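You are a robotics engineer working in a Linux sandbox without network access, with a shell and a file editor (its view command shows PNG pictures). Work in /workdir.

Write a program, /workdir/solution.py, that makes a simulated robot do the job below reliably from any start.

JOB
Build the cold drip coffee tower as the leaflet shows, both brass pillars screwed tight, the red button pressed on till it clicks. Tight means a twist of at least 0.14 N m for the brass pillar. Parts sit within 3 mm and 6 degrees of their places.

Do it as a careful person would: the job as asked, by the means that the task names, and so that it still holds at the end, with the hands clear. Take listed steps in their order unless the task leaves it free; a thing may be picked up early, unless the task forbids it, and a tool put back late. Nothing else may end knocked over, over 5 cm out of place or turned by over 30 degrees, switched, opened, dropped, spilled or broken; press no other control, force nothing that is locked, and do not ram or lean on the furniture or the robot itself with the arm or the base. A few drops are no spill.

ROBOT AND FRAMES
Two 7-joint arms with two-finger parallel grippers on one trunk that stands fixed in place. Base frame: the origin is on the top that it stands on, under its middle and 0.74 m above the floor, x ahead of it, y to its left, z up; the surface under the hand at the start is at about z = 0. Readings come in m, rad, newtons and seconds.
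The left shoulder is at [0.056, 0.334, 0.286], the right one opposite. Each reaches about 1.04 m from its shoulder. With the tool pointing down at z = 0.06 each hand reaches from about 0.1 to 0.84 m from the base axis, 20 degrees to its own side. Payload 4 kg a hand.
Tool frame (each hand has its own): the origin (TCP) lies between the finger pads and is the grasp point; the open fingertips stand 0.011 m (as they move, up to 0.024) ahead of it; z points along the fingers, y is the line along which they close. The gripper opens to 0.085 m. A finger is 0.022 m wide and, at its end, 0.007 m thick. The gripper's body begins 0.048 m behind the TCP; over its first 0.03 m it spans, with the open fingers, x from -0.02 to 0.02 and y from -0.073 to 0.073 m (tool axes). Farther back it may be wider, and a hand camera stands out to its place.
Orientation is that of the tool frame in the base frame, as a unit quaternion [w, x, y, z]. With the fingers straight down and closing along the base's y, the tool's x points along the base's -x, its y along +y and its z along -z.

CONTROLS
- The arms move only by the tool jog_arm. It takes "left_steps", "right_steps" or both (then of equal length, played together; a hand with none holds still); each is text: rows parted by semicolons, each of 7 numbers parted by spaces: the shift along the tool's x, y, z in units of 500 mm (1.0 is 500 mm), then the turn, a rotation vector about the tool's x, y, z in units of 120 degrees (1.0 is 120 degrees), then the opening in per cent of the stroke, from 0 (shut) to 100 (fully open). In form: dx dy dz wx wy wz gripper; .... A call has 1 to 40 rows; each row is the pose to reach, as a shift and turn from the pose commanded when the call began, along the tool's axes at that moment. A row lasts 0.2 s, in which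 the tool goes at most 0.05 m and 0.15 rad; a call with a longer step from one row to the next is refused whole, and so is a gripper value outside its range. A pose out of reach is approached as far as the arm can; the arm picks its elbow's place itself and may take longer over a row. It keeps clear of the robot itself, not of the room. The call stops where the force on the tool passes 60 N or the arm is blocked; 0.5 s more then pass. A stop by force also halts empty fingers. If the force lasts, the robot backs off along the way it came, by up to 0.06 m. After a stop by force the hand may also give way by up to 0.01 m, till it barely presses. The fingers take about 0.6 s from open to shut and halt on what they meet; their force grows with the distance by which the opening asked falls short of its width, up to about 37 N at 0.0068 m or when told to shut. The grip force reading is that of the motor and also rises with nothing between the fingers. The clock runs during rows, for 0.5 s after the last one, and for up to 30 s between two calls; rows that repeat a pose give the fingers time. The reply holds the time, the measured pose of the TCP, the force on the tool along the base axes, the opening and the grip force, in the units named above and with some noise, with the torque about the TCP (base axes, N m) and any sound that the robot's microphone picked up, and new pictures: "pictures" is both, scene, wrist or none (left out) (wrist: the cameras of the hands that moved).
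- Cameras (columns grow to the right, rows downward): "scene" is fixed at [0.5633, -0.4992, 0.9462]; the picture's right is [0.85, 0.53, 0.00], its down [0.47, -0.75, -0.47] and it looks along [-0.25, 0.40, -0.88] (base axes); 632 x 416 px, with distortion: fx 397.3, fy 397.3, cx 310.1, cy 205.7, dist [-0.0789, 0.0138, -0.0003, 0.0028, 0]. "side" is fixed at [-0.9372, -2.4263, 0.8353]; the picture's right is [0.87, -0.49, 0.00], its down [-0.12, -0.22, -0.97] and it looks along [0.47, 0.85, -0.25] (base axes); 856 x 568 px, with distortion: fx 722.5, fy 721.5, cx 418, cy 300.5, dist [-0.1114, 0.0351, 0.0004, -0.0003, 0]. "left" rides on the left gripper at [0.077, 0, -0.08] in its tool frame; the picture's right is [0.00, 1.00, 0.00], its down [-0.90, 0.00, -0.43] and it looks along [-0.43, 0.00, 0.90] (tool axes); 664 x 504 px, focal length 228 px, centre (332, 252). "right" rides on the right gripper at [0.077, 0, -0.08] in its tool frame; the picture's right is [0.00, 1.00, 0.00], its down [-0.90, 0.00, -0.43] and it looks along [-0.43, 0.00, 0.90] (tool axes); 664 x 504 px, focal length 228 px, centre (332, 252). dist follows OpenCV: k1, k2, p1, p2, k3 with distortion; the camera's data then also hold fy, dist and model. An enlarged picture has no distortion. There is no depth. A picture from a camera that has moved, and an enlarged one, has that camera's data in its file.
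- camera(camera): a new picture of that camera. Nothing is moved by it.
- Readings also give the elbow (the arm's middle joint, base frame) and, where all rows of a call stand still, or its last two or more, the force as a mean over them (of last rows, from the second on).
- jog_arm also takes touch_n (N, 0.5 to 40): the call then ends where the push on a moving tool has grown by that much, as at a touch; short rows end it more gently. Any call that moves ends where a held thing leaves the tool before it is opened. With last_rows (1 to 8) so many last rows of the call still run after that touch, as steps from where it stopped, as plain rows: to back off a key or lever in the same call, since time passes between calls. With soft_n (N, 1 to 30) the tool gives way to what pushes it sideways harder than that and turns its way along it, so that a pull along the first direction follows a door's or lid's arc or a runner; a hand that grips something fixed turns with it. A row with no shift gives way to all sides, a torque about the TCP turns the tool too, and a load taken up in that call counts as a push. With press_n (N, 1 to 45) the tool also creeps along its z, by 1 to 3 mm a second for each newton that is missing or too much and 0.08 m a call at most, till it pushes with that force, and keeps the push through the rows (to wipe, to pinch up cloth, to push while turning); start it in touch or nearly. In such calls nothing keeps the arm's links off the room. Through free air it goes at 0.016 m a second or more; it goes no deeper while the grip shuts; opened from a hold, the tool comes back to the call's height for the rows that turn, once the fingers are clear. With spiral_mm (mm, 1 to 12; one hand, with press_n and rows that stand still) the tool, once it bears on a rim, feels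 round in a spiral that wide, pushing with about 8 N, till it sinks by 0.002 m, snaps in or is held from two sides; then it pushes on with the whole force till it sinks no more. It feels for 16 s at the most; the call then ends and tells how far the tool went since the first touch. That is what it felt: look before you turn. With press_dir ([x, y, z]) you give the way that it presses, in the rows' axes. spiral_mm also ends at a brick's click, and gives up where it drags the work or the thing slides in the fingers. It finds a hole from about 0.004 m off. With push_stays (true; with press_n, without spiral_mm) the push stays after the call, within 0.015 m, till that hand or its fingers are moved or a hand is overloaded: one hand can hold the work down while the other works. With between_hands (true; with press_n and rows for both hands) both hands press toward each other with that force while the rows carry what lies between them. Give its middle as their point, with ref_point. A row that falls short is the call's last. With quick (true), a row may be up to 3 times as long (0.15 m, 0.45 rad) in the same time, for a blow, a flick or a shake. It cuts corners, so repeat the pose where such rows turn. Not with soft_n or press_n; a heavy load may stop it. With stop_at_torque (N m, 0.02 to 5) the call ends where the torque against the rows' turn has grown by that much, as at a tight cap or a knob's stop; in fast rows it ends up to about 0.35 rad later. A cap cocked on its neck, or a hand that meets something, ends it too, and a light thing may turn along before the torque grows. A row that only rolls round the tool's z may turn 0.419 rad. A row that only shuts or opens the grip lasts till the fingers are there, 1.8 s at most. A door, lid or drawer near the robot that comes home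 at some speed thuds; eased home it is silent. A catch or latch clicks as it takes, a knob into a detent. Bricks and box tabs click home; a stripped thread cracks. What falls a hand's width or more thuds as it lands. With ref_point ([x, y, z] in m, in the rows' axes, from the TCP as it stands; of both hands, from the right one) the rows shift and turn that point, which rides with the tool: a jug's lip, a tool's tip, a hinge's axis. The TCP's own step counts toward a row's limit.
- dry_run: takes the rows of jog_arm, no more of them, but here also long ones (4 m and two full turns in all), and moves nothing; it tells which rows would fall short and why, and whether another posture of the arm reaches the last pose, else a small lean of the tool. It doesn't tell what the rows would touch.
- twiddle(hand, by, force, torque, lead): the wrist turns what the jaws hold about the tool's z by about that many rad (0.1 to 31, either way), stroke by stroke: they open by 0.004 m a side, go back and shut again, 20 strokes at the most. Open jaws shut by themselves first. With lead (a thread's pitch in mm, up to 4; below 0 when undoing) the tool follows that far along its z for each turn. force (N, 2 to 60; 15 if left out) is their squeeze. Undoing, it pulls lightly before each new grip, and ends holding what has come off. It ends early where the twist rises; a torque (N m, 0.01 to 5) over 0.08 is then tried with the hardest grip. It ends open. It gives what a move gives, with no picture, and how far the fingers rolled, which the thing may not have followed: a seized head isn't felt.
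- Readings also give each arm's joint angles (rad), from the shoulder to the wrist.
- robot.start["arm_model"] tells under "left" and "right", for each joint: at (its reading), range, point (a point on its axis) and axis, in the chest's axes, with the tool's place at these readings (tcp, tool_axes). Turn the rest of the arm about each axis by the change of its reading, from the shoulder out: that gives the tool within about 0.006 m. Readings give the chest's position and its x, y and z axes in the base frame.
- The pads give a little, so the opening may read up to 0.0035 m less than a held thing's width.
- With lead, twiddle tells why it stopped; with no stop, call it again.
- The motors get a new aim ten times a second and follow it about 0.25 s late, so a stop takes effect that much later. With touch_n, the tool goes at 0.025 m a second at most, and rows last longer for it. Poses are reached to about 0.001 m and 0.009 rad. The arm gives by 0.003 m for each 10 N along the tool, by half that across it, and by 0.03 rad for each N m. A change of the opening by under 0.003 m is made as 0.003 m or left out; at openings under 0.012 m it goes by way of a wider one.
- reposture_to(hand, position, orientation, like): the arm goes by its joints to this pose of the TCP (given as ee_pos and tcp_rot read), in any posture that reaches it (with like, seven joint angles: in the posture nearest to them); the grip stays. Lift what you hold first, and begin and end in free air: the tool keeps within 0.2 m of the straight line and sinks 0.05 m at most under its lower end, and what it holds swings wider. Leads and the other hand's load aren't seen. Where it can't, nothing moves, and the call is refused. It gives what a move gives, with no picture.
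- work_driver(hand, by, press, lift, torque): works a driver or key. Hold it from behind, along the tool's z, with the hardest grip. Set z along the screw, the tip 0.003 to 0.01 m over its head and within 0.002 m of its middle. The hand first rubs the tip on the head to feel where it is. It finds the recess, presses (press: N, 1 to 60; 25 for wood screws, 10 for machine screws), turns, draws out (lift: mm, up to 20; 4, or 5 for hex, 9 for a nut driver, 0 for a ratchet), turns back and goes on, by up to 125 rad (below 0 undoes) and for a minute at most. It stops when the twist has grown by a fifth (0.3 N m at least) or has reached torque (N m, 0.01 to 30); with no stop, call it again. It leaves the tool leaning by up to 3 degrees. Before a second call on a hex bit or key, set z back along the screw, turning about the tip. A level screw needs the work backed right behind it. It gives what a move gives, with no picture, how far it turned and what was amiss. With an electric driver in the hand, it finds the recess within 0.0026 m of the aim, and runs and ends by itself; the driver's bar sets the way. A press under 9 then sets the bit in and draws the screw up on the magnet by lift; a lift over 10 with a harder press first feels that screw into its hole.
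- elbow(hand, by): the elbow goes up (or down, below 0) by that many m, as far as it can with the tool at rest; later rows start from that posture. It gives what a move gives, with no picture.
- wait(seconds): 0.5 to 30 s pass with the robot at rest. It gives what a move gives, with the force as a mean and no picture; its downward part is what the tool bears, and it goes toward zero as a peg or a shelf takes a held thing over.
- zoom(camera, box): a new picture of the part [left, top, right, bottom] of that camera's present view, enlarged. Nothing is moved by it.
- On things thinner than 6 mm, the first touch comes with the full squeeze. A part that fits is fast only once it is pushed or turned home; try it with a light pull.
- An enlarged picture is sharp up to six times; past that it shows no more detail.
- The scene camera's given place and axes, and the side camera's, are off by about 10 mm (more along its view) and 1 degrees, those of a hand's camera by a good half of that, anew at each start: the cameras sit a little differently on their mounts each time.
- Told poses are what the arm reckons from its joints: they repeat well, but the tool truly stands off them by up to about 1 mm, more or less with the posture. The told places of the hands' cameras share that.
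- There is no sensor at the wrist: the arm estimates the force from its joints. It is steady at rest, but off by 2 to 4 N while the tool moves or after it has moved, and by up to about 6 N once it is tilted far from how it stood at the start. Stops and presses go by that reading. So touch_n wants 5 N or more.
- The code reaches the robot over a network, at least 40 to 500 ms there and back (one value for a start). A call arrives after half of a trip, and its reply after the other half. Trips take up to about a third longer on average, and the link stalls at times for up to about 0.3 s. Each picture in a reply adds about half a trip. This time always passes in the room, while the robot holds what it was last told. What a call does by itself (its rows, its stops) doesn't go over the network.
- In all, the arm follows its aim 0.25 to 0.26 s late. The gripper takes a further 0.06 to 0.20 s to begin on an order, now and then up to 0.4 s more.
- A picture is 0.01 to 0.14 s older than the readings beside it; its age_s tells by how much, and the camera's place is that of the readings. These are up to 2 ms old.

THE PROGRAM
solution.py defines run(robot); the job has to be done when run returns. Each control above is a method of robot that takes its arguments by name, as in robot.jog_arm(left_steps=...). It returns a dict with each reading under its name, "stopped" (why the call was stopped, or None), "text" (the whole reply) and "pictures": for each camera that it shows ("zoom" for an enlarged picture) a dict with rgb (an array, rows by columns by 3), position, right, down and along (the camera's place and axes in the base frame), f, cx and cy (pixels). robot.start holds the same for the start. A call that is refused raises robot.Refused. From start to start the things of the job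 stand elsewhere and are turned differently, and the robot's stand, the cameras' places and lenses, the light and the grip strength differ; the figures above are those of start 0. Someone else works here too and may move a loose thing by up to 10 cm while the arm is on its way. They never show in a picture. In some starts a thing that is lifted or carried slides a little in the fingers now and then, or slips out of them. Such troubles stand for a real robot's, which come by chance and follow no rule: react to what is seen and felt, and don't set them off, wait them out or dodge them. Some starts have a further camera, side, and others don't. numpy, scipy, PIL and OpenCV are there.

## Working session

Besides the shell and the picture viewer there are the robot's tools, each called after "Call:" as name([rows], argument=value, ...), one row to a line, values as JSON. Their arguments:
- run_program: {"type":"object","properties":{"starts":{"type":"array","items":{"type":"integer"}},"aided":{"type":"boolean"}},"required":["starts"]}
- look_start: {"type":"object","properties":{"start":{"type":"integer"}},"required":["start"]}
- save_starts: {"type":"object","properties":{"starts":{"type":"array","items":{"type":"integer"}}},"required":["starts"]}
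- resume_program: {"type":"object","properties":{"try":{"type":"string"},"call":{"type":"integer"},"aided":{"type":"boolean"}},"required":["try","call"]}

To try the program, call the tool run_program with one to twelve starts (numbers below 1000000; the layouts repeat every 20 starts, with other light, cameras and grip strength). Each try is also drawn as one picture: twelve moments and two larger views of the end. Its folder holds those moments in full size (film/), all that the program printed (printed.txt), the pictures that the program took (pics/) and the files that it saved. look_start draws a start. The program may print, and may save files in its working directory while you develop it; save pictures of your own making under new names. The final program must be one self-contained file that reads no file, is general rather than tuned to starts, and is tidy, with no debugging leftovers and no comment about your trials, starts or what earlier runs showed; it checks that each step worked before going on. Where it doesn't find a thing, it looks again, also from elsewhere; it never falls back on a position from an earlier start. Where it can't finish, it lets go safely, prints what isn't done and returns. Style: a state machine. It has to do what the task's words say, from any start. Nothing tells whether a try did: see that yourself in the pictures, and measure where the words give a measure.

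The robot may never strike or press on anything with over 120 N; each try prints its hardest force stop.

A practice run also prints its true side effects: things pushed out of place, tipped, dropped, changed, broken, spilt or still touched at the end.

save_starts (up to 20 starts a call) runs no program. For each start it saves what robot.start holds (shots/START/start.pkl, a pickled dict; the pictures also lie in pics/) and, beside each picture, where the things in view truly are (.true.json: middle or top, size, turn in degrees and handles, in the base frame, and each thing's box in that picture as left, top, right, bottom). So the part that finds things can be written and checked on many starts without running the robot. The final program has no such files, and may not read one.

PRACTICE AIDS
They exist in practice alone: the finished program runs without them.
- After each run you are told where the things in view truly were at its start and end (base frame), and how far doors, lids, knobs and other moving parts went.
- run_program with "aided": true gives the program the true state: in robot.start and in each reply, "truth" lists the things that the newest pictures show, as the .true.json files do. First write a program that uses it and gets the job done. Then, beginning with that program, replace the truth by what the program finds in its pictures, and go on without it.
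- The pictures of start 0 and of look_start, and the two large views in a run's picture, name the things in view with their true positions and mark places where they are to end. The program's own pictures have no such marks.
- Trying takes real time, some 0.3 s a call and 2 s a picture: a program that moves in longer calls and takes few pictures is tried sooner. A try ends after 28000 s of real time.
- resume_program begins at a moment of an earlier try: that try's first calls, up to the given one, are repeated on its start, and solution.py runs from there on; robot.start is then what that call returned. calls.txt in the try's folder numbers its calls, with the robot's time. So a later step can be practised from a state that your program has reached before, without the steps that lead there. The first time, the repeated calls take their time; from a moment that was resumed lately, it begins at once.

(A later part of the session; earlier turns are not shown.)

```bash
cd /workdir; cat src/d_vision.py; for f in dev/fits.py dev/mock.py dev/common.py dev/tail_log.py dev/resume.py dev/why.py dev/sub.py; do echo "#### $f"; cat $f; done; cat /tmp/l1.py
```

```text
# -------------------------------------------------------------------- vision

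FAR = 9.0
HAND_CAMERA = Pose((0.077, 0, -0.08), Rotation.from_matrix(
    np.array([[0, 1, 0], [-0.9026, 0, -0.4305], [-0.4305, 0, 0.9026]]).T).as_matrix())

# Edges of one half of the open gripper, in mm along the tool's axes: start, end, dark side, samples.
GRIPPER_EDGES = (
    ((-10.63, 42.65, 1.7), (-10.63, 42.65, -24.4), (0, 1, 0), 14),
    ((-10.63, 42.85, -26.38), (-10.63, 44.45, -26.38), (0, 0, 1), 2),
    ((11.43, 43.97, 4.7), (11.43, 43.97, -24.8), (0, -1, 0), 12),
    ((11.43, 49.13, -5.3), (11.43, 49.13, -24.8), (0, 1, 0), 10),
    ((10.29, 43.65, 8.7), (10.29, 44.65, 8.7), (0, 0, -1), 3),
    ((10.65, 8.86, -48.54), (10.65, 14.33, -48.54), (0, 0, -1), 6),
    ((10.65, 6.68, -48.86), (10.65, 1.18, -50.34), (0, 0, -1), 5),
    ((10.65, 15.33, -48.94), (10.65, 15.33, -50.54), (0, -1, 0), 3),
)


def sample(image, uv, interpolation=cv2.INTER_LINEAR):
    """The image's values at the pixel places uv (rows by columns by 2)."""
    return cv2.remap(image, (uv - 0.5).astype(np.float32), None, interpolation, borderMode=cv2.BORDER_REPLICATE)


class View:
    """A picture of a hand's camera, with the camera's true place and the hand that is in its way."""

    def __init__(self, picture, mount=None, opening=FULL_OPENING, gain=1.0, robot_blocks=()):
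        axes = np.array([picture["right"], picture["down"], picture["along"]], float).T
        self.told = Pose(picture["position"], Rotation.from_matrix(axes).as_matrix())
        self.tool = self.told * HAND_CAMERA.inverse()
        self.camera = self.told * (mount or Pose())
        self.f = float(picture["f"])
        self.centre = np.array([picture["cx"], picture["cy"]], float)
        self.rgb = np.asarray(picture["rgb"])
        self.size = np.array(self.rgb.shape[1::-1])
        self.free = self.depth_before([*map(self.tool.apply, gripper_blocks(opening)), *robot_blocks])
        red, green, blue = cv2.split(np.log(self.rgb * np.float32(gain) + np.float32(25)))
        tones = cv2.merge([(red + green + blue) / 3, 0.9 * (red - green), 0.6 * (green - blue)])
        self.tones = cv2.GaussianBlur(tones, (0, 0), 0.8)
        slope = norm(self.tones[::4, 2::4] - self.tones[::4, :-2:4]) / 2
        self.grain = float(np.percentile(slope, 40)) + 0.001
        self._tensors = {}

    def project(self, points):
        local = self.camera.local(points)
        return self.centre + self.f * local[..., :2] / np.maximum(local[..., 2:], 1e-3)

    def ray(self, uv):
        flat = (np.asarray(uv, float) - self.centre) / self.f
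        return np.concatenate([flat, np.ones(flat.shape[:-1] + (1,))], axis=-1) @ self.camera.R.T

    def pixel_size(self, point):
        return max(self.camera.local(point)[2], 0.03) / self.f

    def shows(self, uv, border=3):
        return np.all((uv > border) & (uv < self.size - border), axis=-1)

    def hides(self, points):
        """Which of the points lie behind the robot."""
        uv = np.clip(self.project(points), 0, self.size - 1).astype(int)
        return self.camera.local(points)[..., 2] > self.free[uv[..., 1], uv[..., 0]]

    def depth_before(self, blocks):
        """For each pixel, how far the camera sees before one of the convex blocks is in the way."""
        depth = np.full(self.rgb.shape[:2], FAR, np.float32)
        nearest = [float(self.camera.local(corners)[:, 2].min()) for corners in blocks]
        for i in np.argsort(nearest)[::-1]:
            corners = blocks[i][self.camera.local(blocks[i])[:, 2] > 0.01]
            if len(corners) > 2:
                hull = cv2.convexHull(np.clip(self.project(corners), -20000, 20000).astype(np.int32))
                cv2.fillConvexPoly(depth, hull, nearest[i])
        return depth

    def masked(self, thing):
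        """The same view, with all left out that lies behind the thing."""
        view = copy.copy(self)
        view.free = np.minimum(self.free, self.depth_before([thing.pose.apply(thing.shape.points)]))
        return view

    def shifted(self, shift):
        view = copy.copy(self)
        view.camera = self.camera.moved(shift)
        return view

    def edge_tensor(self, blur):
        """Per pixel the strength and doubled direction of the edge there, as two bytes."""
        blur = 1.4 ** round(np.log(blur) / np.log(1.4))
        if blur not in self._tensors:
            self._tensors[blur] = edge_tensor(cv2.GaussianBlur(self.tones, (0, 0), blur),
                                              (2.5 * self.grain / blur + 0.012) / np.hypot(blur, 1))
        return self._tensors[blur]


def edge_tensor(tones, floor):
    gx = cv2.Sobel(tones, cv2.CV_32F, 1, 0, scale=1 / 8)
    gy = cv2.Sobel(tones, cv2.CV_32F, 0, 1, scale=1 / 8)
    total = np.ones((1, 3), np.float32)
    xx, yy, xy = (cv2.transform(a * b, total) for a, b in ((gx, gx), (gy, gy), (gx, gy)))
    power = xx + yy + 1e-12
    strength = np.sqrt(power)
    gain = strength / (strength + np.float32(floor)) / power
    return np.uint8(128.5 + 127 * cv2.merge([(xx - yy) * gain, 2 * xy * gain]))


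def likeness(tones, colour):
    """How near (0 to 1) the tones come to a colour."""
    shade, sheen, stray = np.float32(colour)
    offset, run = (tones - shade) / stray, (sheen - shade) / stray
    offset -= np.clip(offset @ run / (run @ run), 0, 1)[..., None] * run
    return np.exp(-0.5 * np.sum(offset ** 2, axis=-1))


def edge_response(tensor, uv, normals):
    """How plainly (-1 to 1) edges with these normals show at the places uv."""
    x, y = normals.T
    first, second = cv2.split((sample(tensor, uv) - np.float32(128)) / 127)
    return first * (x * x - y * y) + second * (2 * x * y)


def image_normals(view, points, tangents):
    uv = view.project(points)
    along = unit(view.project(points + 1e-4 * tangents) - uv)
    return uv, np.stack([-along[:, 1], along[:, 0]], axis=1)


def find_edges(view, uv, normals, reach, brightening=False):
    """For each place, how far along its normal the likeliest edge lies (pixels), and how plain it is."""
    step = 0.5 if reach < 8 else 1.0
    offsets = np.arange(-np.ceil(reach) - 3, np.ceil(reach) + 3.01, step)
    across = normals[:, None, ::-1] * [-1, 1]
    line = uv[:, None] + offsets[:, None] * normals[:, None]
    profile = sum(sample(view.tones, line + k * across, cv2.INTER_CUBIC) for k in (-1.5, 0, 1.5)) / 3
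    span = int(round(1 / step))
    slope = (profile[:, 2 * span:] - profile[:, :-2 * span]) / 2
    slope = np.maximum(slope[:, :, 0], 0) if brightening else norm(slope)
    offsets = offsets[span:-span][1:-1]
    before, here, after = slope[:, :-2], slope[:, 1:-1], slope[:, 2:]
    plain = here ** 2 / (here ** 2 + (2.5 * view.grain) ** 2)
    merit = ((here >= before) & (here > after)) * plain * here ** 0.35 * np.exp(-(offsets / reach) ** 2)
    best = np.argmax(merit, axis=1)[:, None]
    a, b, c, plain, merit = (np.take_along_axis(v, best, 1)[:, 0] for v in (before, here, after, plain, merit))
    found = offsets[best[:, 0]] + step * np.clip(0.5 * (a - c) / np.minimum(a - 2 * b + c, -1e-9), -1, 1)
    return found, plain * (merit > 0) * (np.abs(found) < 1.5 * reach)


def edge_jacobian(view, points, normals, pivot):
    """How the points move along their image normals with a shift, and a turn about the pivot."""
    local = view.camera.local(points)
    inward = -np.sum(normals * local[:, :2], axis=1) / local[:, 2]
    pull = (np.column_stack([normals, inward]) * view.f / local[:, 2:]) @ view.camera.R.T
    return np.hstack([pull, np.cross(points - pivot, pull)])


def calibrate(views):
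    """The camera's offset from its told place, from pictures that show the hand's own open fingers."""
    rows = [(np.array(a) + t * np.subtract(b, a), np.subtract(b, a), dark)
            for a, b, dark, count in GRIPPER_EDGES for t in np.linspace(0, 1, count)]
    half = np.array(rows, float) * MM
    points, tangents, dark = np.concatenate([half, half * [1, -1, 1]]).transpose(1, 0, 2)

    def outline(view, mount):
        view.camera = view.told * mount
        placed = view.tool.apply(points)
        uv, normals = image_normals(view, placed, unit(tangents) @ view.tool.R.T)
        darker = view.project(view.tool.apply(points + 0.1 * dark)) - uv
        return placed, uv, -normals * np.sign(np.sum(darker * normals, axis=1))[:, None]

    steps = np.arange(-21, 21.1, 1.2) * MM
    shifts = np.stack(np.meshgrid(steps, steps, steps), axis=-1).reshape(-1, 3)
    score = 0
    for view in views:
        placed, _, normals = outline(view, Pose())
        light = cv2.GaussianBlur(view.tones[:, :, 0].copy(), (0, 0), 0.011 * view.f)
        slope = cv2.merge([cv2.Sobel(light, cv2.CV_32F, 1, 0), cv2.Sobel(light, cv2.CV_32F, 0, 1)])
        places = (view.project(placed - (part @ view.told.R.T)[:, None]) for part in np.split(shifts, len(steps)))
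        score += view.f * np.concatenate([np.sum(np.sum(sample(slope, uv) * normals, axis=2) * view.shows(uv, 0), axis=1)
                                          for uv in places])
    mount = Pose(shifts[np.argmax(score)])
    for reach in (5, 4, 3, 2, 1.5, 1.2, 1, 1, 1):
        stiffness = np.diag([0, 0, 0] + [(reach / np.radians(1.5)) ** 2] * 3)
        A, b, fitting = stiffness + np.eye(6), stiffness @ np.append(np.zeros(3), -turn_vector(mount.R)), []
        for view in views:
            placed, uv, normals = outline(view, mount)
            pixels = reach * view.f / 228
            found, plain = find_edges(view, uv, normals, pixels, brightening=True)
            weight = plain * view.shows(uv) / (1 + (found / (0.3 * pixels)) ** 2) / 0.3 ** 2
            J = -edge_jacobian(view, placed, normals, view.camera.p) @ np.kron(np.eye(2), view.told.R)
            A, b = A + J.T @ (J * weight[:, None]), b + J.T @ (weight * found)
            fitting.append(np.mean((np.abs(found) < 0.004 * view.f) & (plain > 0.3)))
        change = np.linalg.solve(A, b)
        mount = Pose(mount.p + change[:3], turn(change[3:]) @ mount.R)
    return mount, float(np.mean(fitting))


def white_balance(view):
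    """The gains of red, green and blue that give the table's wood its known colour."""
    table = ground_grid((0.05, -0.5), (0.62, 0.5), 0.01).reshape(-1, 3)
    table = table[view.shows(view.project(table)) & ~view.hides(table)]
    rgb = sample(view.rgb, view.project(table)[None])[0] + 1.0
    warmth = np.log(rgb[:, 0] / rgb[:, 2])
    return np.array([140, 105, 75]) / np.median(rgb[warmth > np.mean(np.percentile(warmth, [15, 90]))], axis=0)
#### dev/fits.py
"""rebuilds the views of the logged fits"""
exec(open('/workdir/dev/common.py').read())
def _T(t): return Thing(t[0],Pose(t[1],t[2]))
class Run:
    def __init__(s,r):
        s.d=f'/workdir/runs/{r}'; s.fits=pickle.load(open(s.d+'/fits.pkl','rb')); s.files=[f for f in sorted(glob.glob(s.d+'/pics/*.png'),key=lambda f:int(os.path.basename(f).split('_')[0])) if not os.path.basename(f).startswith('000_')]
        s.calls=pickle.load(open(s.d+'/calls.pkl','rb')); s.pics=[c for c in s.calls if c[1] in('zoom','camera')]
        S=list(pickle.load(open(s.d+'/snaps.pkl','rb')).values())[0]; s.mount={h:Pose(a[0],a[1]) for h,a in zip(('right','left'),S['arms'])}; s.gain={h:np.array(a[2]) for h,a in zip(('right','left'),S['arms'])}
    def picture(s,i):
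        c=s.pics[i]; p=dict(list(c[3]['pictures'].values())[0]); p['rgb']=cv2.imread(s.files[i])[:,:,::-1]; return p,c[2]['camera']
    def view(s,v):
        p,side=s.picture(v[0]); w=View(p,gain=v[3]); w.camera=Pose(v[1],v[2]); f=cv2.imdecode(np.frombuffer(v[4],np.uint8),-1)/np.float32(1e4); w.free=np.where(f>5.9,np.float32(FAR),f); w.side=side; w.gain=v[3]; return w
    def each(s,who):
        for f in s.fits:
            if f['who'] in who: yield f,_T(f['thing']),_T(f['out']),[s.view(v) for v in f['views']],[_T(t) for t in f['others']]
#### dev/mock.py
"""kinematic mock: planning only"""
exec(open('/workdir/dev/common.py').read())
def _q(R): x,y,z,w=Rotation.from_matrix(R).as_quat(); return [w,x,y,z]
class Mock:
    class Refused(Exception): pass
    def __init__(s,start):
        s.start=start; chest=Pose(start['chest position'],np.transpose(start['chest axes']))
        s.ch={h:Chain(start['arm_model'][h],chest) for h in('left','right')}; s.q={h:np.array(start[h+'_joint angles']) for h in s.ch}; s.w={h:start[h+'_grip_width'] for h in s.ch}
        s.P={h:Pose(start[h+'_ee_pos'],Rotation.from_quat(np.roll(start[h+'_tcp_rot'],-1)).as_matrix()) for h in s.ch}; s.rows=0; s.b=None
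    def reply(s,text='',stopped=None):
        o=dict(text=text,stopped=stopped)
        for h in s.ch: o.update({h+'_ee_pos':s.P[h].p,h+'_tcp_rot':_q(s.P[h].R),h+'_joint angles':s.q[h],h+'_grip_width':s.w[h],h+'_wrist_force':[0,0,0]})
        return o
    def jog_arm(s,**k):
        h='left' if 'left_steps' in k else 'right'; R=np.array([r.split() for r in k[h+'_steps'].split(';')],float); s.rows+=len(R)
        assert len(R)<=40; d=np.diff(np.vstack([np.zeros(7),R]),axis=0); assert norm(d[:,:3]).max()*.5<=.0501,'long row'
        P=[s.P[h]*Pose(r[:3]*.5,turn(r[3:6]*np.radians(120))) for r in R]
        assert max(norm(turn_vector(a.R.T@b.R)) for a,b in zip([s.P[h]]+P,P))<=.1501,'long turn'
        Q=s.ch[h].follow(s.q[h],P)
        if Q is None or s.ch[h].margin(Q).min()<0: print('   MOCK: cannot follow',h,None if Q is None else Q[np.argmin(s.ch[h].margin(Q))]); return s.reply(stopped='mock')
        s.q[h],s.P[h]=Q[-1],P[-1]; w=R[-1,6]/100*FULL_OPENING; b=s.b
        s.w[h]=max(w,b.held_width(h))
        return {**s.reply(),'heard':'snap'}
    def twiddle(s,hand,**k): s.w[hand]=.028; return s.reply('twist torque',stopped='the twist at the wrist rose to the torque asked for')
    def elbow(s,hand,by):
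        Q=s.ch[hand].rising(s.q[hand]); z=s.ch[hand].forward(Q)[0][:,3,2]; s.q[hand]=Q[np.argmin(abs(z-z[0]-by))]; s.elbows=getattr(s,'elbows',0)+1; return s.reply()
def load_scene(b,S):
    T=lambda k,p,R:Thing(k,Pose(p,R)); s=b.scene; s.fixed=[T(*t) for t in S['fixed']]; s.loose=[T(*t) for t in S['loose']]; s.tower={k:T(*t) for k,t in S['tower'].items()}; s.low,s.high=np.array(S['low']),np.array(S['high']); [s.rest(t) for t in s.loose]
def mocked(run,n=None):
    S=list(pickle.load(open(f'/workdir/runs/{run}/snaps.pkl','rb')).values()); S=S[0] if n is None else [s for s in S if len(s['tower'])-1==n][0]
    C=[c[3] for c in pickle.load(open(f'/workdir/runs/{run}/calls.pkl','rb')) if c[0]<=S['call'] and isinstance(c[3],dict) and 'left_tcp_rot' in c[3]]
    m=Mock({**C[-1],'arm_model':S['arm_model']}); b=Builder(m); m.b=b; load_scene(b,S)
    b.calibrate=lambda:State.CHOOSE
    b.held_width=lambda h: b.plan.width if hasattr(b.plan,'width') and b.arm.side==h else GRIPS[b.step.kind].width*MM if b.step and b.arm.side==h and b.plan else 0
    return b
Arm.look=lambda *a,**k:None
Arm.lower=lambda s,height,step=.002,touch=7:bool(s.go(s.aim.lifted(height+(.004 if step==.002 else 0)-s.aim.p[2])))
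fit=lambda t,*a,**k:t
evidence=lambda *a,**k:1
Lookout.recheck=lambda *a:False
Lookout.track_tower=lambda *a:False
< truncated lines 263-292 >
...['name'],tuple(t['centre'])):t for f in glob.glob(f'/workdir/shots/{s%20}/pics/*.true.json') for t in json.load(open(f))['things']}.values())
def overlay(v,things,others=(),gam=.7,k=1):
    im=(255*np.clip(v.rgb/255,0,1)**gam).astype(np.uint8)[:,:,::-1].copy()
    if k!=1: im=cv2.resize(im,None,fx=k,fy=k,interpolation=cv2.INTER_CUBIC)
    for t in things:
        p,_,w=seen_edges(v,t,[o for o in others if o is not t])
        for (a,b),ww in zip(v.project(t.pose.apply(p))*k-.5,w):
            cv2.circle(im,(int(a*16),int(b*16)),14,(0,255,0) if ww>.9 else (255,255,0) if ww>.4 else (255,0,255),-1,cv2.LINE_AA,4)
    return im
def sheet(ims,cols,out='/workdir/dev/t.png'):
    ims=list(ims)
    while len(ims)%cols: ims.append(ims[0]*0)
    cv2.imwrite(out,np.vstack([np.hstack(ims[i:i+cols]) for i in range(0,len(ims),cols)]))
def pstr(p): return f'{p.p*1000} tilt {np.degrees(p.axis[:2])} yaw {np.degrees(p.yaw):.2f}'
KIND={'drip tower base':'base','cork coaster':'coaster','glass carafe':'carafe','carafe collar':'collar','walnut deck':'deck','pillar finial':'finial','amber coffee chamber':'chamber','stem filter':'filter','drip spreader':'spreader','drip valve seat':'seat','valve rod':'rod','blue water tank':'tank','tank lid':'lid','brass pillar':'pillar'}
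def true_things(s):
    out=[]
    for t in truth(s):
        k=KIND.get(t['name'],'button'); th=Thing(k,upright(np.array(t['centre'])-SHAPES[k].middle,np.radians(t['yaw']))); th.tilt=t['tilt']; out.append(th)
    return out
def survey006(st):
    d=f'runs/006_start{st}/pics'; V=[]
    for side,z in(('right','001'),('left','002')):
        m=calibrate([View(pic(f'{d}/000_{side}.png')),View(pic(f'{d}/{z}_zoom.png'))])[0]
        g=white_balance(View(pic(f'{d}/000_{side}.png'),m)); V+=[View(pic(f),m,gain=g,robot_blocks=COLS) for f in sorted(glob.glob(f'{d}/0*_{side}.png'))]
    return V
def topview(V,z=0.008,x=(-.05,.8),y=(-.65,.75),res=.001):
    g=np.stack(np.meshgrid(np.arange(x[1],x[0],-res),np.arange(y[1],y[0],-res),[z],indexing='ij'),-1)[:,:,0]; acc=0;n=0
    for v in V:
        uv=v.project(g); w=(v.shows(uv)&~v.hides(g)&(v.camera.local(g)[...,2]>.05))/norm(g-v.camera.p)**14
        acc=acc+sample(v.rgb,uv)*w[...,None]; n=n+w
    im=(255*(acc/(n[...,None]+1e-9)/255)**.7).astype(np.uint8)[:,:,::-1].copy()
    for a in np.arange(-.6,.8,.1):
        r,c=int((x[1]-a)/res),int((y[1]-a)/res); cv2.line(im,(0,r),(9999,r),(255,0,255),1); cv2.line(im,(c,0),(c,9999),(255,0,255),1); cv2.putText(im,f'{a:.1f}',(c,10),0,.4,(0,0,255)); cv2.putText(im,f'{a:.1f}',(0,r),0,.4,(0,0,255))
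    return im

COLS=[np.concatenate([swept((r,z),np.arange(12)*np.pi/6) for z in (z0,z0+.05)])+[x,y,0] for x,y,r,h in((.056,.334,.05,.35),(.056,-.334,.05,.35),(0,0,.06,.1)) for z0 in np.arange(0,h,.05)]
#### dev/tail_log.py
# ======== dev only ========
import pickle, time, traceback, resource
np.set_printoptions(precision=2,suppress=True,linewidth=200)
cv2.setNumThreads(1)
_LOG=open('log.txt','w',buffering=1)
def log(*a): print(*a,file=_LOG)
def _mm(p): return np.round(np.array(p)*1000,1)
def _t(t): return f'{t.kind}{_mm(t.pose.p)} lean{np.round(np.degrees(t.pose.axis[:2]),1)}'+('' if t.shape.round else f' yaw {np.degrees(t.pose.yaw):.1f}')
_KEYS=('head pan','time:','chest ','left_','right_','left joints','right joints')
class Rec:
    def __init__(s,r): s.r=r; s.start=r.start; s.Refused=r.Refused; s.calls=[]; s.n=globals().get('CALL0',0); s.g={}; s.t=0; s.save('start',{},r.start)
    def save(s,n,k,o): s.calls.append((s.n,n,k,{**o,'pictures':{c:{a:b for a,b in p.items() if a!='rgb'} for c,p in o.get('pictures',{}).items()}}))
    def __getattr__(s,n):
        def f(**k):
            s.n+=1
            try: o=getattr(s.r,n)(**k)
            except s.Refused as e: log(f'  #{s.n} {n} REFUSED {e}'); s.calls.append((s.n,n,k,str(e))); raise
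            s.save(n,k,o); s.t=o.get('time',s.t)
            side=k.get('hand') or ('left' if 'left_steps' in k else 'right')
            extra=' | '.join(l for l in o['text'].split('\n') if l and not l.startswith(_KEYS)) if n not in('zoom','camera') else ''
            extra=extra.replace('the force on the tool changed by as much as was asked; the commanded pose now lies on the row\'s line, as far along as the tool got','TOUCH')
            opts={a:b for a,b in k.items() if not a.endswith('_steps')}
            if n not in('zoom','camera'):
                gf=o[side+'_gripper_force']
                if s.g.get(side,0)>8 and gf<0.7*s.g[side] and any(a.load for a in _B[0].arms): extra+=f' GRIPDIP {s.g[side]}->{gf}'
                s.g[side]=gf
            if n not in('zoom','camera') and (extra or opts or o['stopped']):
                log(f'  #{s.n} t{s.t} {n} {opts} p{_mm(o[side+"_ee_pos"])} F{o[side+"_wrist_force"]} w{o[side+"_grip_width"]*1000:.1f} g{o[side+"_gripper_force"]} {extra}')
            return o
        return f
def _ov(v,things,others,focus=None):
    im=(255*np.clip(v.rgb*v.gain/255,0,1)**.7).astype(np.uint8)[:,:,::-1].copy()
    for t in things:
        p,_,w=seen_edges(v,t,[o for o in others if o.shape is not t.shape or norm(o.pose.p-t.pose.p)>.012],focus)
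        for (a,b),ww in zip(v.project(t.pose.apply(p))-.5,w): cv2.circle(im,(int(a*16),int(b*16)),20,(0,255,0) if ww>.9 else (255,255,0) if ww>.4 else (255,0,255),-1,cv2.LINE_AA,4)
    return im
_FITS=[]; _PIC=[0]; _pic=Arm.picture
def _picture(s,*a,**k):
    p=_pic(s,*a,**k); _PIC[0]+=1; return p
Arm.picture=_picture; _look=Arm.look
def _lookf(s,*a,**k):
    v=_look(s,*a,**k); v.serial=_PIC[0]-1; v.gain=s.gain; return v
Arm.look=_lookf
def _keep(who,thing,out,views,leeway,others,focus):
    T=lambda t:(t.kind,t.pose.p,t.pose.R)
    _FITS.append(dict(n=_B[0].robot.n,who=who,thing=T(thing),out=T(out),leeway=leeway,others=[T(t) for t in others],focus=focus,views=[(v.serial,v.camera.p,v.camera.R,v.gain,cv2.imencode('.png',np.uint16(np.minimum(v.free,6)*1e4))[1].tobytes()) for v in views]))
_LF=[]; _fit=fit; _B=[]; _DEPTH=[0]
def fit(thing,views,leeway,others=(),focus=None):
    out=_fit(thing,views,leeway,others,focus); import sys; who=sys._getframe(1).f_code.co_name
    if who=='refit': who=sys._getframe(2).f_code.co_name
    if who not in('near','is_gone'):
        b=_B[0]; d=out.pose.p-thing.pose.p; e=[round(float(evidence(out,[v],others,focus)),2) for v in views]
        if who!='measure_load' or not _LF: _keep(who,thing,out,views,leeway,others,focus)
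        if who=='measure_load': _LF.append((out,e,views,others)); return out
        log(f'  fit#{b.robot.n} {who} {_t(out)} d{_mm(d)} tool-d{_mm(d@b.arm.pose.R)} ev{e}')
        cv2.imwrite(f'f{b.robot.n:03d}_{who}_{thing.kind}{len(_DEPTH)}.jpg',np.hstack([_ov(v,[out],others,focus) for v in views]),[1,80]); _DEPTH.append(0)
    return out
def _wrap(cls,name,show):
    g=getattr(cls,name)
    def f(s,*a,**k):
        t0=time.time(); o=g(s,*a,**k); m=show(s,o,a)
        if m: log(m,f'[{time.time()-t0:.0f}s]')
        return o
    setattr(cls,name,f)
_wrap(Search,'best',lambda s,o,a:f'  search {s.kind} {o[1]:.2f} '+(_t(o[0]) if o[0] else ''))
_ml=Lookout.measure_load
def ml(s,arm,**k):
    h=arm.held; _LF.clear(); o=_ml(s,arm,**k); n=arm.held; d=n.pose.p-h.pose.p; N=_B[0].robot.n
    log(f'  load#{N} {_t(n)} tool-d{_mm(d@arm.pose.R)} '+' '.join(f'{(t.pose.p-h.pose.p)[2]*1000:.1f}:{e}' for t,e,_,_ in _LF)+(' SLID' if norm(d)>.003 else ''))
    cv2.imwrite(f'f{N:03d}_load_{n.kind}.jpg',np.hstack([_ov(v,[n],_LF[0][3]) for v in _LF[0][2]]),[1,80]); return o
Lookout.measure_load=ml
_gone=is_gone
def is_gone(t,v,o):
    r=_gone(t,v,o)
    if r: log('  GONE',_t(t))
    return r
_near=Search.near
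def near(s,*a,**k):
    import sys; o=_near(s,*a,**k)
    if sys._getframe(1).f_code.co_name not in('best','<listcomp>','<genexpr>'): log(f'  near {o[1]:.2f} {_t(o[0])}')
    return o
Search.near=near
def _snap(b):
    T=lambda t:(t.kind,t.pose.p.tolist(),t.pose.R.tolist()); s=b.scene
    return dict(fixed=[T(t) for t in s.fixed],loose=[T(t) for t in s.loose],tower={k:T(t) for k,t in s.tower.items()},low=s.low.tolist(),high=s.high.tolist(),
                arms=[(a.mount.p.tolist(),a.mount.R.tolist(),np.array(a.gain).tolist(),a.asked,a.aim.p.tolist(),a.aim.R.tolist()) for a in b.arms],call=b.robot.n,arm_model={h:{k:np.array(v).tolist() for k,v in m.items()} for h,m in b.robot.start['arm_model'].items()})
_SNAPS={}
def _state(name):
    g=getattr(Builder,name)
    def f(b):
        if name=='choose' and b.scene.tower:
            _SNAPS[b.robot.n]=_snap(b); pickle.dump(_SNAPS,open('snaps.pkl','wb'))
            if len(b.scene.tower)-1>=globals().get('STOP_AFTER',99): return State.DONE
        if name=='calibrate' and 'SNAP' in globals():
            T=lambda k,p,R:Thing(k,Pose(p,R)); s=b.scene; s.fixed=[T(*t) for t in SNAP['fixed']]; s.loose=[T(*t) for t in SNAP['loose']]; s.tower={k:T(*t) for k,t in SNAP['tower'].items()}; s.low,s.high=np.array(SNAP['low']),np.array(SNAP['high'])
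            for t in s.loose: s.rest(t)
            for a,m in zip(b.arms,SNAP['arms']): a.mount=Pose(m[0],m[1]); a.gain=np.array(m[2]); a.asked=m[3]; a.aim=Pose(m[4],m[5]) if len(m)==6 else a.aim
            return State.CHOOSE
        if name not in('choose',): log(f'{"== " if name=="approach" else ""}{name} {b.step.name if b.step else ""} {b.arm.side} #{b.robot.n} t{b.robot.t} real{time.time()-_T0:.0f} cpu{time.process_time():.0f} mb{resource.getrusage(0).ru_maxrss//1000}')
        try: o=g(b)
        except Exception as e: log('  !!',type(e).__name__,e); raise
        if name in('insert','screw','click') and b.arm.load: log('  RESULT',b.step.name,'off',_mm(b.arm.held.pose.p-b.seat.p))
        if name=='approach': log('  plan',b.arm.side,'yaw',round(np.degrees(Pose(R=b.arm.pose.R@POINTING_DOWN).yaw)),'open',round(b.plan.opening*1000),'q',b.arm.posture)
        if name=='pick': log('  grip',round(b.arm.opening*1000,1))
        if name=='carry': log('  yaw',round(np.degrees(Pose(R=b.arm.pose.R@POINTING_DOWN).yaw)),'q',b.arm.posture,'grip',round(b.arm.opening*1000,1))
        return o
    setattr(Builder,name,f)
for _s in State:
    if _s is not State.DONE: _state(_s.name.lower())
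_T0=time.time()
def run(robot):
    r=Rec(robot)
    if 'SNAP' in globals() and 'arm_model' not in r.start: r.start={**r.start,'arm_model':SNAP['arm_model']}
    b=Builder(r); _B.append(b)
    try: b.run()
    except Exception: log(traceback.format_exc()); print(traceback.format_exc()[-600:])
    finally: pickle.dump(r.calls,open('calls.pkl','wb')); pickle.dump(_FITS,open('fits.pkl','wb'))
#### dev/resume.py
"""resume.py RUN NBUILT [STOP_AFTER] : builds a solution that resumes when NBUILT steps were done"""
import sys,pickle,subprocess,numpy as np
d=sys.argv[1]; S=pickle.load(open(f'/workdir/runs/{d}/snaps.pkl','rb')); n=int(sys.argv[2])
s=[v for v in S.values() if len(v['tower'])-1==n][0]
if 'arm_model' not in s: s['arm_model']={h:{k:np.array(v).tolist() for k,v in m.items()} for h,m in pickle.load(open(f'/workdir/runs/{d}/calls.pkl','rb'))[0][3]['arm_model'].items()}
open('/tmp/snap.py','w').write(f'SNAP={s!r}\nCALL0={s["call"]}\n'+(f'STOP_AFTER={sys.argv[3]}\n' if len(sys.argv)>3 else ''))
subprocess.run(['python3','/workdir/dev/build.py','/tmp/snap.py','/workdir/dev/tail_log.py']); print('resume',d,'call',s['call'])
#### dev/why.py
"""why.py RUN STEP : reasons of route failures in that step"""
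import sys,collections; _A=sys.argv[1:]
exec(open('/workdir/dev/mock.py').read())
C=collections.Counter(); VERBOSE=0
_e=Room.extend
def extend(self,way,end,opening=None,least=TRAVEL_GAP):
    o=_e(self,way,end,opening,least)
    if o is None and way is not None:
        chain,leg=self.arm.chain,self.arm.line(way.pose,end,.04,way.posture); Q=chain.follow(way.posture,leg); tag=f'{self.arm.side[0]} {"FIRST " if not way.rows else ""}{np.round(way.pose.p,2)}->{np.round(end.p,2)}'
        if Q is None: r='lost'
        elif chain.margin(Q).min()<min(JOINT_MARGIN,chain.margin(way.posture)-.005):
            q=Q[np.argmin(chain.margin(Q))]; L=chain.limits; r='J%d'%(1+np.argmin(np.minimum(q-L[:,0],L[:,1]-q)))
        elif not self.links_free(Q)[2*(not way.rows):].all():
            f=self.links_free(Q); links=link_balls(chain.forward(Q[~f][-1:])[0])[:,2:]
            g=[self.tree.query(links)[0],(self.walls-links[...,:2]).min(axis=2),links[...,2],self.ball_tree.query(links)[0]-LINK_RADIUS]
            k=np.argmin([x.min() for x in g]); r=['things','wall','table','robot'][k]+f' {g[k].min():.3f}'+str(np.round(self.balls[self.ball_tree.query(links)[1][0,np.argmin(g[3])]],2) if k==3 else '')
        else: r=f'gap least {least*1e3:.1f} hand {min(self.gap(p,opening) for p in leg)*1e3:.1f} load {min(self.gap(p,opening,self.arm.load) for p in leg)*1e3:.1f}'
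        C[tag,r]+=1
    return o
Room.extend=extend; _g=grips; _p=placings
def grips(room,part,lean): o=_g(room,part,lean); C[f'grips {room.arm.side} {np.degrees(lean):.0f} n={len(o)}','']+=1; return o
def placings(room,*a): o=_p(room,*a); C[f'placings {room.arm.side} n={len(o)}','']+=1; return o
b=mocked(_A[0],0)
for name in('approach','carry','set_down'):
    def f(name=name):
        C.clear(); q=[a.posture for a in b.arms]
        try: return getattr(Builder,name)(b)
        finally:
            if b.step.name==_A[1]:
                print(name,b.arm.side,np.round(b.part.middle,2),'q',np.round(q[b.arm.side=='left'],1)); print('   '+'; '.join(f'{k[0]} {k[1]} x{n}' for k,n in (list(C.items()) if len(C)<14 else C.most_common(14))))
                if name!='approach' and len(_A)<3: sys.exit()
    setattr(b,name,f)
b.run()
#### dev/sub.py
def sub(f,*pairs):
    f=f if f[0]=='/' else '/workdir/'+f; s=open(f).read()
    for a,b in zip(pairs[::2],pairs[1::2]):
        assert s.count(a)==1,(f,s.count(a),a); s=s.replace(a,b)
    open(f,'w').write(s)
def between(f,a,b,new):
    f=f if f[0]=='/' else '/workdir/'+f; s=open(f).read(); i=s.index(a); j=s.index(b,i) if b else len(s); open(f,'w').write(s[:i]+new+s[j:])
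exec(open('/workdir/dev/fits.py').read())
cv2.setNumThreads(1)
def refit(held,tool,views,others,side):
    closing = unit(tool.R[:, 1] * [1, 1, 0]); axes = np.column_stack([np.cross(closing, UP), closing, UP])
    pivot=held.pose.apply(UP * (GRIPS[held.kind].tips + 4) * MM); out=[]
    for i,(slide,tilt) in enumerate(((0,0),(.001,0),(.005,0),(.011,0),(.019,0),(.002,-.25),(.002,.25))):
        play=(2 if side else 1.2,.4,2.2) if i else (.7,.4,2.2) if side else (.4,.4,.6)
        lee=leeway_of(np.array(play)*MM,[.006,.06 if i else .02],.005*(not held.shape.round),axes,held.middle-pivot)
        seen=fit(held.at(held.pose.turned(closing*tilt,pivot).lifted(-slide)),views,lee,others)
        d=(seen.middle-held.middle)@axes*1000; out.append((float(evidence(seen,views,others)),d,np.degrees(turn_vector(seen.pose.R@held.pose.R.T)@closing)))
    return out
res=[]
for r in sys.argv[2:]:
    R=Run(r)
    for f,th,out,vs,oth in R.each(('measure_load',)):
        o=refit(th,vs[0].tool,vs,oth,len(vs)>1); res.append((r,f['n'],th.kind,len(vs),o))
pickle.dump(res,open(sys.argv[1],'wb'))
```

```bash
cd /workdir; grep -n "rod" runs/023_start80/log.txt | cut -c1-260 | head -50; ls runs/023_start80 | grep rod | head -30
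```

```text
409:== approach rod right #405 t818.4 real1822 cpu98 mb301
411:locate rod right #406 t823.9 real1827 cpu99 mb301
414:pick rod right #408 t823.9 real1830 cpu100 mb301
419:carry rod right #414 t832.2 real1841 cpu100 mb301
420:  load#415 rod[ 415.7 -336.8   41.6] lean[-0.8  0. ] tool-d[0.9 0.1 6.3] 0.0:[0.22] -6.3:[0.52] -7.9:[0.46] -19.2:[0.48] SLID
422:align rod right #416 t836.8 real1850 cpu100 mb301
423:  load#417 rod[297.8  -1.6 235.4] lean[-0.   0.6] tool-d[-0.2  0.   4.7] -0.0:[0.2] -4.7:[0.34] -10.4:[0.31] -18.1:[0.3] SLID
428:  load#423 rod[297.5  57.7 196.2] lean[-0.  -0.1] tool-d[-0.1 -0.  11.1] -2.3:[0.14, 0.27] -2.3:[0.18, 0.26] -6.4:[0.09, 0.28] -11.1:[0.17, 0.31] -19.7:[0.19, 0.26] SLID
429:insert rod right #423 t840.9 real1866 cpu100 mb301
436:recover rod right #428 t881.4 real2012 cpu101 mb301
437:carry rod right #429 t883.0 real2016 cpu101 mb301
438:  load#430 rod[297.2  57.2 231.6] lean[-0.1 -0.2] tool-d[0. 0. 0.] 0.0:[0.31] -4.0:[0.28] -13.4:[0.33] -16.3:[0.2]
440:align rod right #431 t885.0 real2020 cpu101 mb301
441:  load#432 rod[316.6   1.1 237.8] lean[ 0.2 -0.1] tool-d[0. 0. 0.] 0.1:[0.3] -3.1:[0.29] -13.5:[0.27] -15.3:[0.27]
446:  load#438 rod[296.7  58.3 204.3] lean[ 0.3 -0.3] tool-d[ 1.5 -0.5  2.6] -2.6:[0.24, 0.32] -2.4:[0.23, 0.3] -5.5:[0.23, 0.36] -10.5:[0.22, 0.34] -15.5:[0.18, 0.34] SLID
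447:insert rod right #438 t889.2 real2036 cpu101 mb301
454:recover rod right #443 t930.3 real2189 cpu102 mb301
455:carry rod right #444 t931.9 real2196 cpu102 mb301
456:  load#445 rod[304.9  55.6 226.9] lean[-0.2 -0.1] tool-d[0. 0. 0.] -0.0:[0.26] -5.8:[0.3] -9.1:[0.32] -18.5:[0.32]
458:align rod right #446 t933.9 real2201 cpu102 mb301
459:  load#447 rod[337.9   9.2 219.4] lean[-0.5  0.8] tool-d[-0.1  0.1 18.5] -0.1:[0.3] -5.7:[0.36] -8.9:[0.3] -18.5:[0.38] SLID
464:  load#453 rod[298.9  55.6 204.6] lean[-0.3  0.5] tool-d[-1.1 -0.1  2.4] -2.4:[0.31, 0.39] -2.5:[0.31, 0.37] -2.8:[0.26, 0.37] -10.7:[0.29, 0.36] -18.2:[0.18, 0.03]
465:insert rod right #453 t937.3 real2214 cpu102 mb301
469:  RESULT rod off [-3.3  0.8 -0.8]
470:release rod right #456 t953.8 real2269 cpu102 mb301
471:verify rod right #458 t956.0 real2274 cpu102 mb301
473:  fit#461 inspect rod[298.8  56.5 174.2] lean[0.  0.5] d[ 0.8 -0.4  2.8] tool-d[-0.8  0.3 -2.9] ev[0.02, 0.03]
475:  fit#464 inspect rod[298.5  57.8 168.9] lean[-2.2 -0.8] d[ 0.5  0.8 -2.5] tool-d[-0.7  0.7  2.5] ev[0.19, 0.02]
476:  fit#464 inspect rod[292.2  61.  175.7] lean[-0.9  0.5] d[-5.8  4.   1.3] tool-d[ 4.9  5.  -1.3] ev[0.22, 0.12]
477:  fit#464 inspect rod[296.   51.2 182.8] lean[-0.6  0.3] d[-2.  -5.8  1.4] tool-d[ 3.  -5.3 -1.5] ev[0.21, 0.13]
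478:  fit#464 inspect rod[296.7  51.4 192.7] lean[-1.5 -0.2] d[-1.3 -5.6  1.4] tool-d[ 2.3 -5.2 -1.4] ev[0.18, 0.17]
480:recover rod right #464 t960.5 real2283 cpu103 mb301
481:== approach rod right #466 t963.3 real2286 cpu103 mb301
483:locate rod right #467 t966.1 real2289 cpu104 mb301
484:  fit#469 refind rod[294.8  52.  182.7] lean[-1.1  0.2] d[-1.2  0.8 -0.1] tool-d[1.4 0.6 0.1] ev[0.05]
485:  near 0.10 rod[289.7  51.6 182.8] lean[0. 0.]
486:  near 0.16 rod[333.8  49.  184.6] lean[-57.3  -0. ]
487:  search rod 0.47 rod[237.9 173.8   8.6] lean[57.3 -0. ] [1s]
488:== approach rod right #469 t966.1 real2294 cpu105 mb301
490:recover rod right #469 t966.1 real2294 cpu106 mb301
491:== approach rod right #471 t970.1 real2299 cpu106 mb301
493:recover rod right #471 t970.1 real2299 cpu106 mb301
494:== approach rod right #473 t972.2 real2302 cpu106 mb301
496:finish rod right #473 t972.2 real2302 cpu106 mb301
f415_load_rod.jpg
f417_load_rod.jpg
f423_load_rod.jpg
f430_load_rod.jpg
f432_load_rod.jpg
f438_load_rod.jpg
f445_load_rod.jpg
f447_load_rod.jpg
f453_load_rod.jpg
f461_inspect_rod108.jpg
f464_inspect_rod110.jpg
f464_inspect_rod111.jpg
f464_inspect_rod112.jpg
f464_inspect_rod113.jpg
f469_refind_rod114.jpg
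```

```bash
cd /workdir; tail -60 runs/023_start68/log.txt | cut -c1-220; ls runs/023_start68/pics | tail -8
```

```text
verify carafe right #79 t143.5 real446 cpu50 mb304
  fit#82 side_view base[237.5  30.1   0.7] lean[0. 0.] yaw 3.5 d[-0.2 -0.2 -0. ] tool-d[-0.2 -0.   0. ] ev[0.51]
  fit#82 inspect carafe[239.5  30.1  23.8] lean[0.  0.1] d[ 0.8  0.4 -1.1] tool-d[0.8 0.2 1.1] ev[0.6, 0.52]
== approach collar right #82 t144.6 real453 cpu50 mb304
  #83 t147.4 elbow {'hand': 'right', 'by': 0.03197557548908969} p[238.5  29.6 156.8] F[-0.3, 0.5, -2.0] w85.1 g0.1 
  plan right yaw -130 open 70 q [-1.83 -0.22 -2.59  2.21 -0.16  0.75  0.22]
locate collar right #84 t152.0 real465 cpu52 mb304
  fit#86 refind collar[ 235.1 -100.4    8. ] lean[0. 0.] d[ 0.2  0.4 -0. ] tool-d[ 0.4 -0.1  0. ] ev[0.86]
  near 0.86 collar[ 235.1 -100.4    7.9] lean[0. 0.]
pick collar right #86 t152.0 real470 cpu53 mb304
  fit#88 measure_part collar[ 235.3 -100.     7.9] lean[0. 0.] d[ 0.2  0.4 -0.1] tool-d[ 0.4 -0.1  0.1] ev[0.79]
  #90 t157.2 jog_arm {'touch_n': 12} p[235.3 -99.6  35.2] F[-0.2, 0.9, -0.1] w69.9 g0.0 
  grip 43.1
carry collar right #92 t160.3 real487 cpu53 mb304
  load#93 collar[ 235.5 -100.1   48.7] lean[-0.1 -0.2] tool-d[0. 0. 0.] -0.1:[0.48] -0.8:[0.52] -6.9:[0.06] -18.2:[0.06]
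  yaw -40 q [-1.84 -0.39 -2.6   1.85 -0.24  0.96  1.8 ] grip 43.1
align collar right #94 t165.2 real503 cpu54 mb304
  load#95 collar[286.5  -8.6 150.1] lean[-0.2  0.3] tool-d[-0.8 -0.2  5.9] -0.5:[0.25] -4.6:[0.47] -5.9:[0.53] -14.6:[0.03] SLID
  fit#96 track_tower base[237.8  30.4   0.8] lean[0. 0.] yaw 3.5 d[0.1 0.2 0.1] tool-d[ 0.1  0.2 -0.1] ev[0.67]
  fit#97 measure_mate carafe[239.4  30.5  24.9] lean[0. 0.] d[-0.1  0.2 -0. ] tool-d[0.2 0.1 0. ] ev[0.65]
  #99 t171.1 jog_arm {'touch_n': 7.0} p[238.2  31.  122.3] F[0.7, 1.2, -0.2] w43.1 g8.1 
  fit#101 side_view base[237.6  30.2   0.4] lean[0. 0.] yaw 3.5 d[-0.2 -0.2 -0.4] tool-d[ 0.  -0.3  0.4] ev[0.54]
  load#101 collar[237.9  30.8  90.3] lean[0.2 0. ] tool-d[ 1.  -0.  -1.4] 1.4:[0.49, 0.55] 1.4:[0.5, 0.53] 1.4:[0.43, 0.57] -5.8:[0.24, 0.05] -14.2:[0.1, 0.03]
insert collar right #101 t171.1 real529 cpu54 mb304
  #102 t173.2 jog_arm {'touch_n': 12} p[239.3  30.5 116. ] F[0.5, 1.4, 0.2] w43.1 g8.2 
  #103 t175.9 jog_arm {'touch_n': 7.0} p[239.4  31.4 100.1] F[0.7, 1.1, 5.7] w43.1 g8.2 
  RESULT collar off [-0.2  0.7 -6. ]
release collar right #103 t175.9 real541 cpu54 mb304
verify collar right #105 t179.2 real549 cpu54 mb304
  fit#108 side_view base[237.5  30.3   0.4] lean[0. 0.] yaw 3.5 d[-0.2 -0.2 -0.4] tool-d[ 0.1 -0.3  0.4] ev[0.56]
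  fit#108 inspect collar[239.8  30.8  73.5] lean[-0.4  1. ] d[ 0.4  0.3 -0.6] tool-d[-0.1  0.5  0.6] ev[0.84, 0.67]
== approach lower deck right #108 t180.5 real556 cpu54 mb304
  plan left yaw -90 open 84 q [-0.1   0.15  0.06  2.28 -0.02  0.72 -1.39]
locate lower deck left #110 t190.8 real571 cpu55 mb304
  fit#112 refind deck[324.7 369.8  16. ] lean[0. 0.] yaw 90.0 d[-0.3 -0.1  0. ] tool-d[-0.1 -0.3 -0. ] ev[0.76]
  near 0.76 deck[324.7 369.8  16. ] lean[0. 0.] yaw 90.0
pick lower deck left #112 t190.8 real575 cpu55 mb304
  fit#114 measure_part deck[324.9 370.1  15.9] lean[0. 0.] yaw 90.0 d[ 0.2  0.4 -0.1] tool-d[0.4 0.2 0.1] ev[0.78]
  #116 t196.2 jog_arm {'touch_n': 12} p[325.6 370.3  32.8] F[0.4, -0.6, -0.2] w85.1 g0.1 
  grip 60.0
carry lower deck left #118 t199.3 real592 cpu55 mb304
  load#119 deck[324.7 370.   55.5] lean[-0.2  0. ] yaw 90.0 tool-d[0. 0. 0.] 0.2:[0.75] -0.1:[0.74] -7.6:[0.25] -16.7:[0.1]
  #120 t204.2 jog_arm {} p[211.6 -32.4 186.1] F[0.1, 0.4, 1.6] w51.7 g0.1 stopped in row 18 (left hand): the held thing left the tool; the commanded pose is now the measured one GRIPDIP 31.6->0.1
  !! Slip the deck slipped out of the fingers
recover lower deck left #120 t204.2 real606 cpu55 mb304
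search lower deck left #122 t206.4 real613 cpu55 mb304
  search deck 0.53 deck[213.  -40.6   8.8] lean[-0.  -2.8] yaw 2.3 [3s]
== approach lower deck left #127 t206.4 real626 cpu58 mb304
  !! Trouble neither hand can get at it
recover lower deck left #127 t206.4 real629 cpu61 mb304
== approach lower deck left #129 t215.9 real641 cpu61 mb304
  !! Trouble neither hand can get at it
recover lower deck left #129 t215.9 real644 cpu65 mb304
== approach lower deck left #131 t221.0 real651 cpu65 mb304
  !! Trouble neither hand can get at it
recover lower deck left #131 t221.0 real655 cpu68 mb304
== approach lower deck left #133 t226.1 real662 cpu68 mb304
  !! Trouble neither hand can get at it
finish lower deck left #133 t226.1 real664 cpu71 mb304
  #136 t240.1 elbow {'hand': 'left', 'by': 0.013182962271550469} p[504.8 414.6 339.8] F[0.0, -0.9, -2.0] w85.1 g0.0 
145_right.json
145_right.png
146_zoom.json
146_zoom.png
147_left.json
147_left.png
148_zoom.json
148_zoom.png
```

```bash
cd /workdir; cat dev/grid.py; python3 dev/grid.py dev/t.png 2 800 runs/023_start68/pics/14[5-8]*.png; ls runs/023_start68/film; python3 dev/grid.py dev/t2.png 2 800 runs/023_start80/f415_load_rod.jpg runs/023_start80/f417_load_rod.jpg runs/023_start80/f430_load_rod.jpg runs/023_start80/f423_load_rod.jpg
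```

```text
import cv2,numpy as np,sys
# usage: grid.py out cols width files...   (cells keep the first file's aspect)
out=sys.argv[1]; cols=int(sys.argv[2]); w=int(sys.argv[3]); a=[]; h=None
for f in sys.argv[4:]:
    im=cv2.imread(f); h=h or int(w*im.shape[0]/im.shape[1]); k=min(w/im.shape[1],h/im.shape[0])
    im=cv2.resize(im,(int(im.shape[1]*k),int(im.shape[0]*k)),interpolation=cv2.INTER_AREA); c=np.zeros((h,w,3),np.uint8); c[:im.shape[0],:im.shape[1]]=im
    cv2.putText(c,'/'.join(f.split('/')[-3:]).replace('runs/','').replace('pics/','')[:-4],(3,14),0,.45,(0,255,255),1); a.append(c)
while len(a)%cols: a.append(a[0]*0)
cv2.imwrite(out,np.vstack([np.hstack(a[i:i+cols]) for i in range(0,len(a),cols)]))
00_0s.png
01_13s.png
02_25s.png
03_79s.png
04_92s.png
05_109s.png
06_123s.png
07_143s.png
08_160s.png
09_191s.png
10_215s.png
11_240s.png
```

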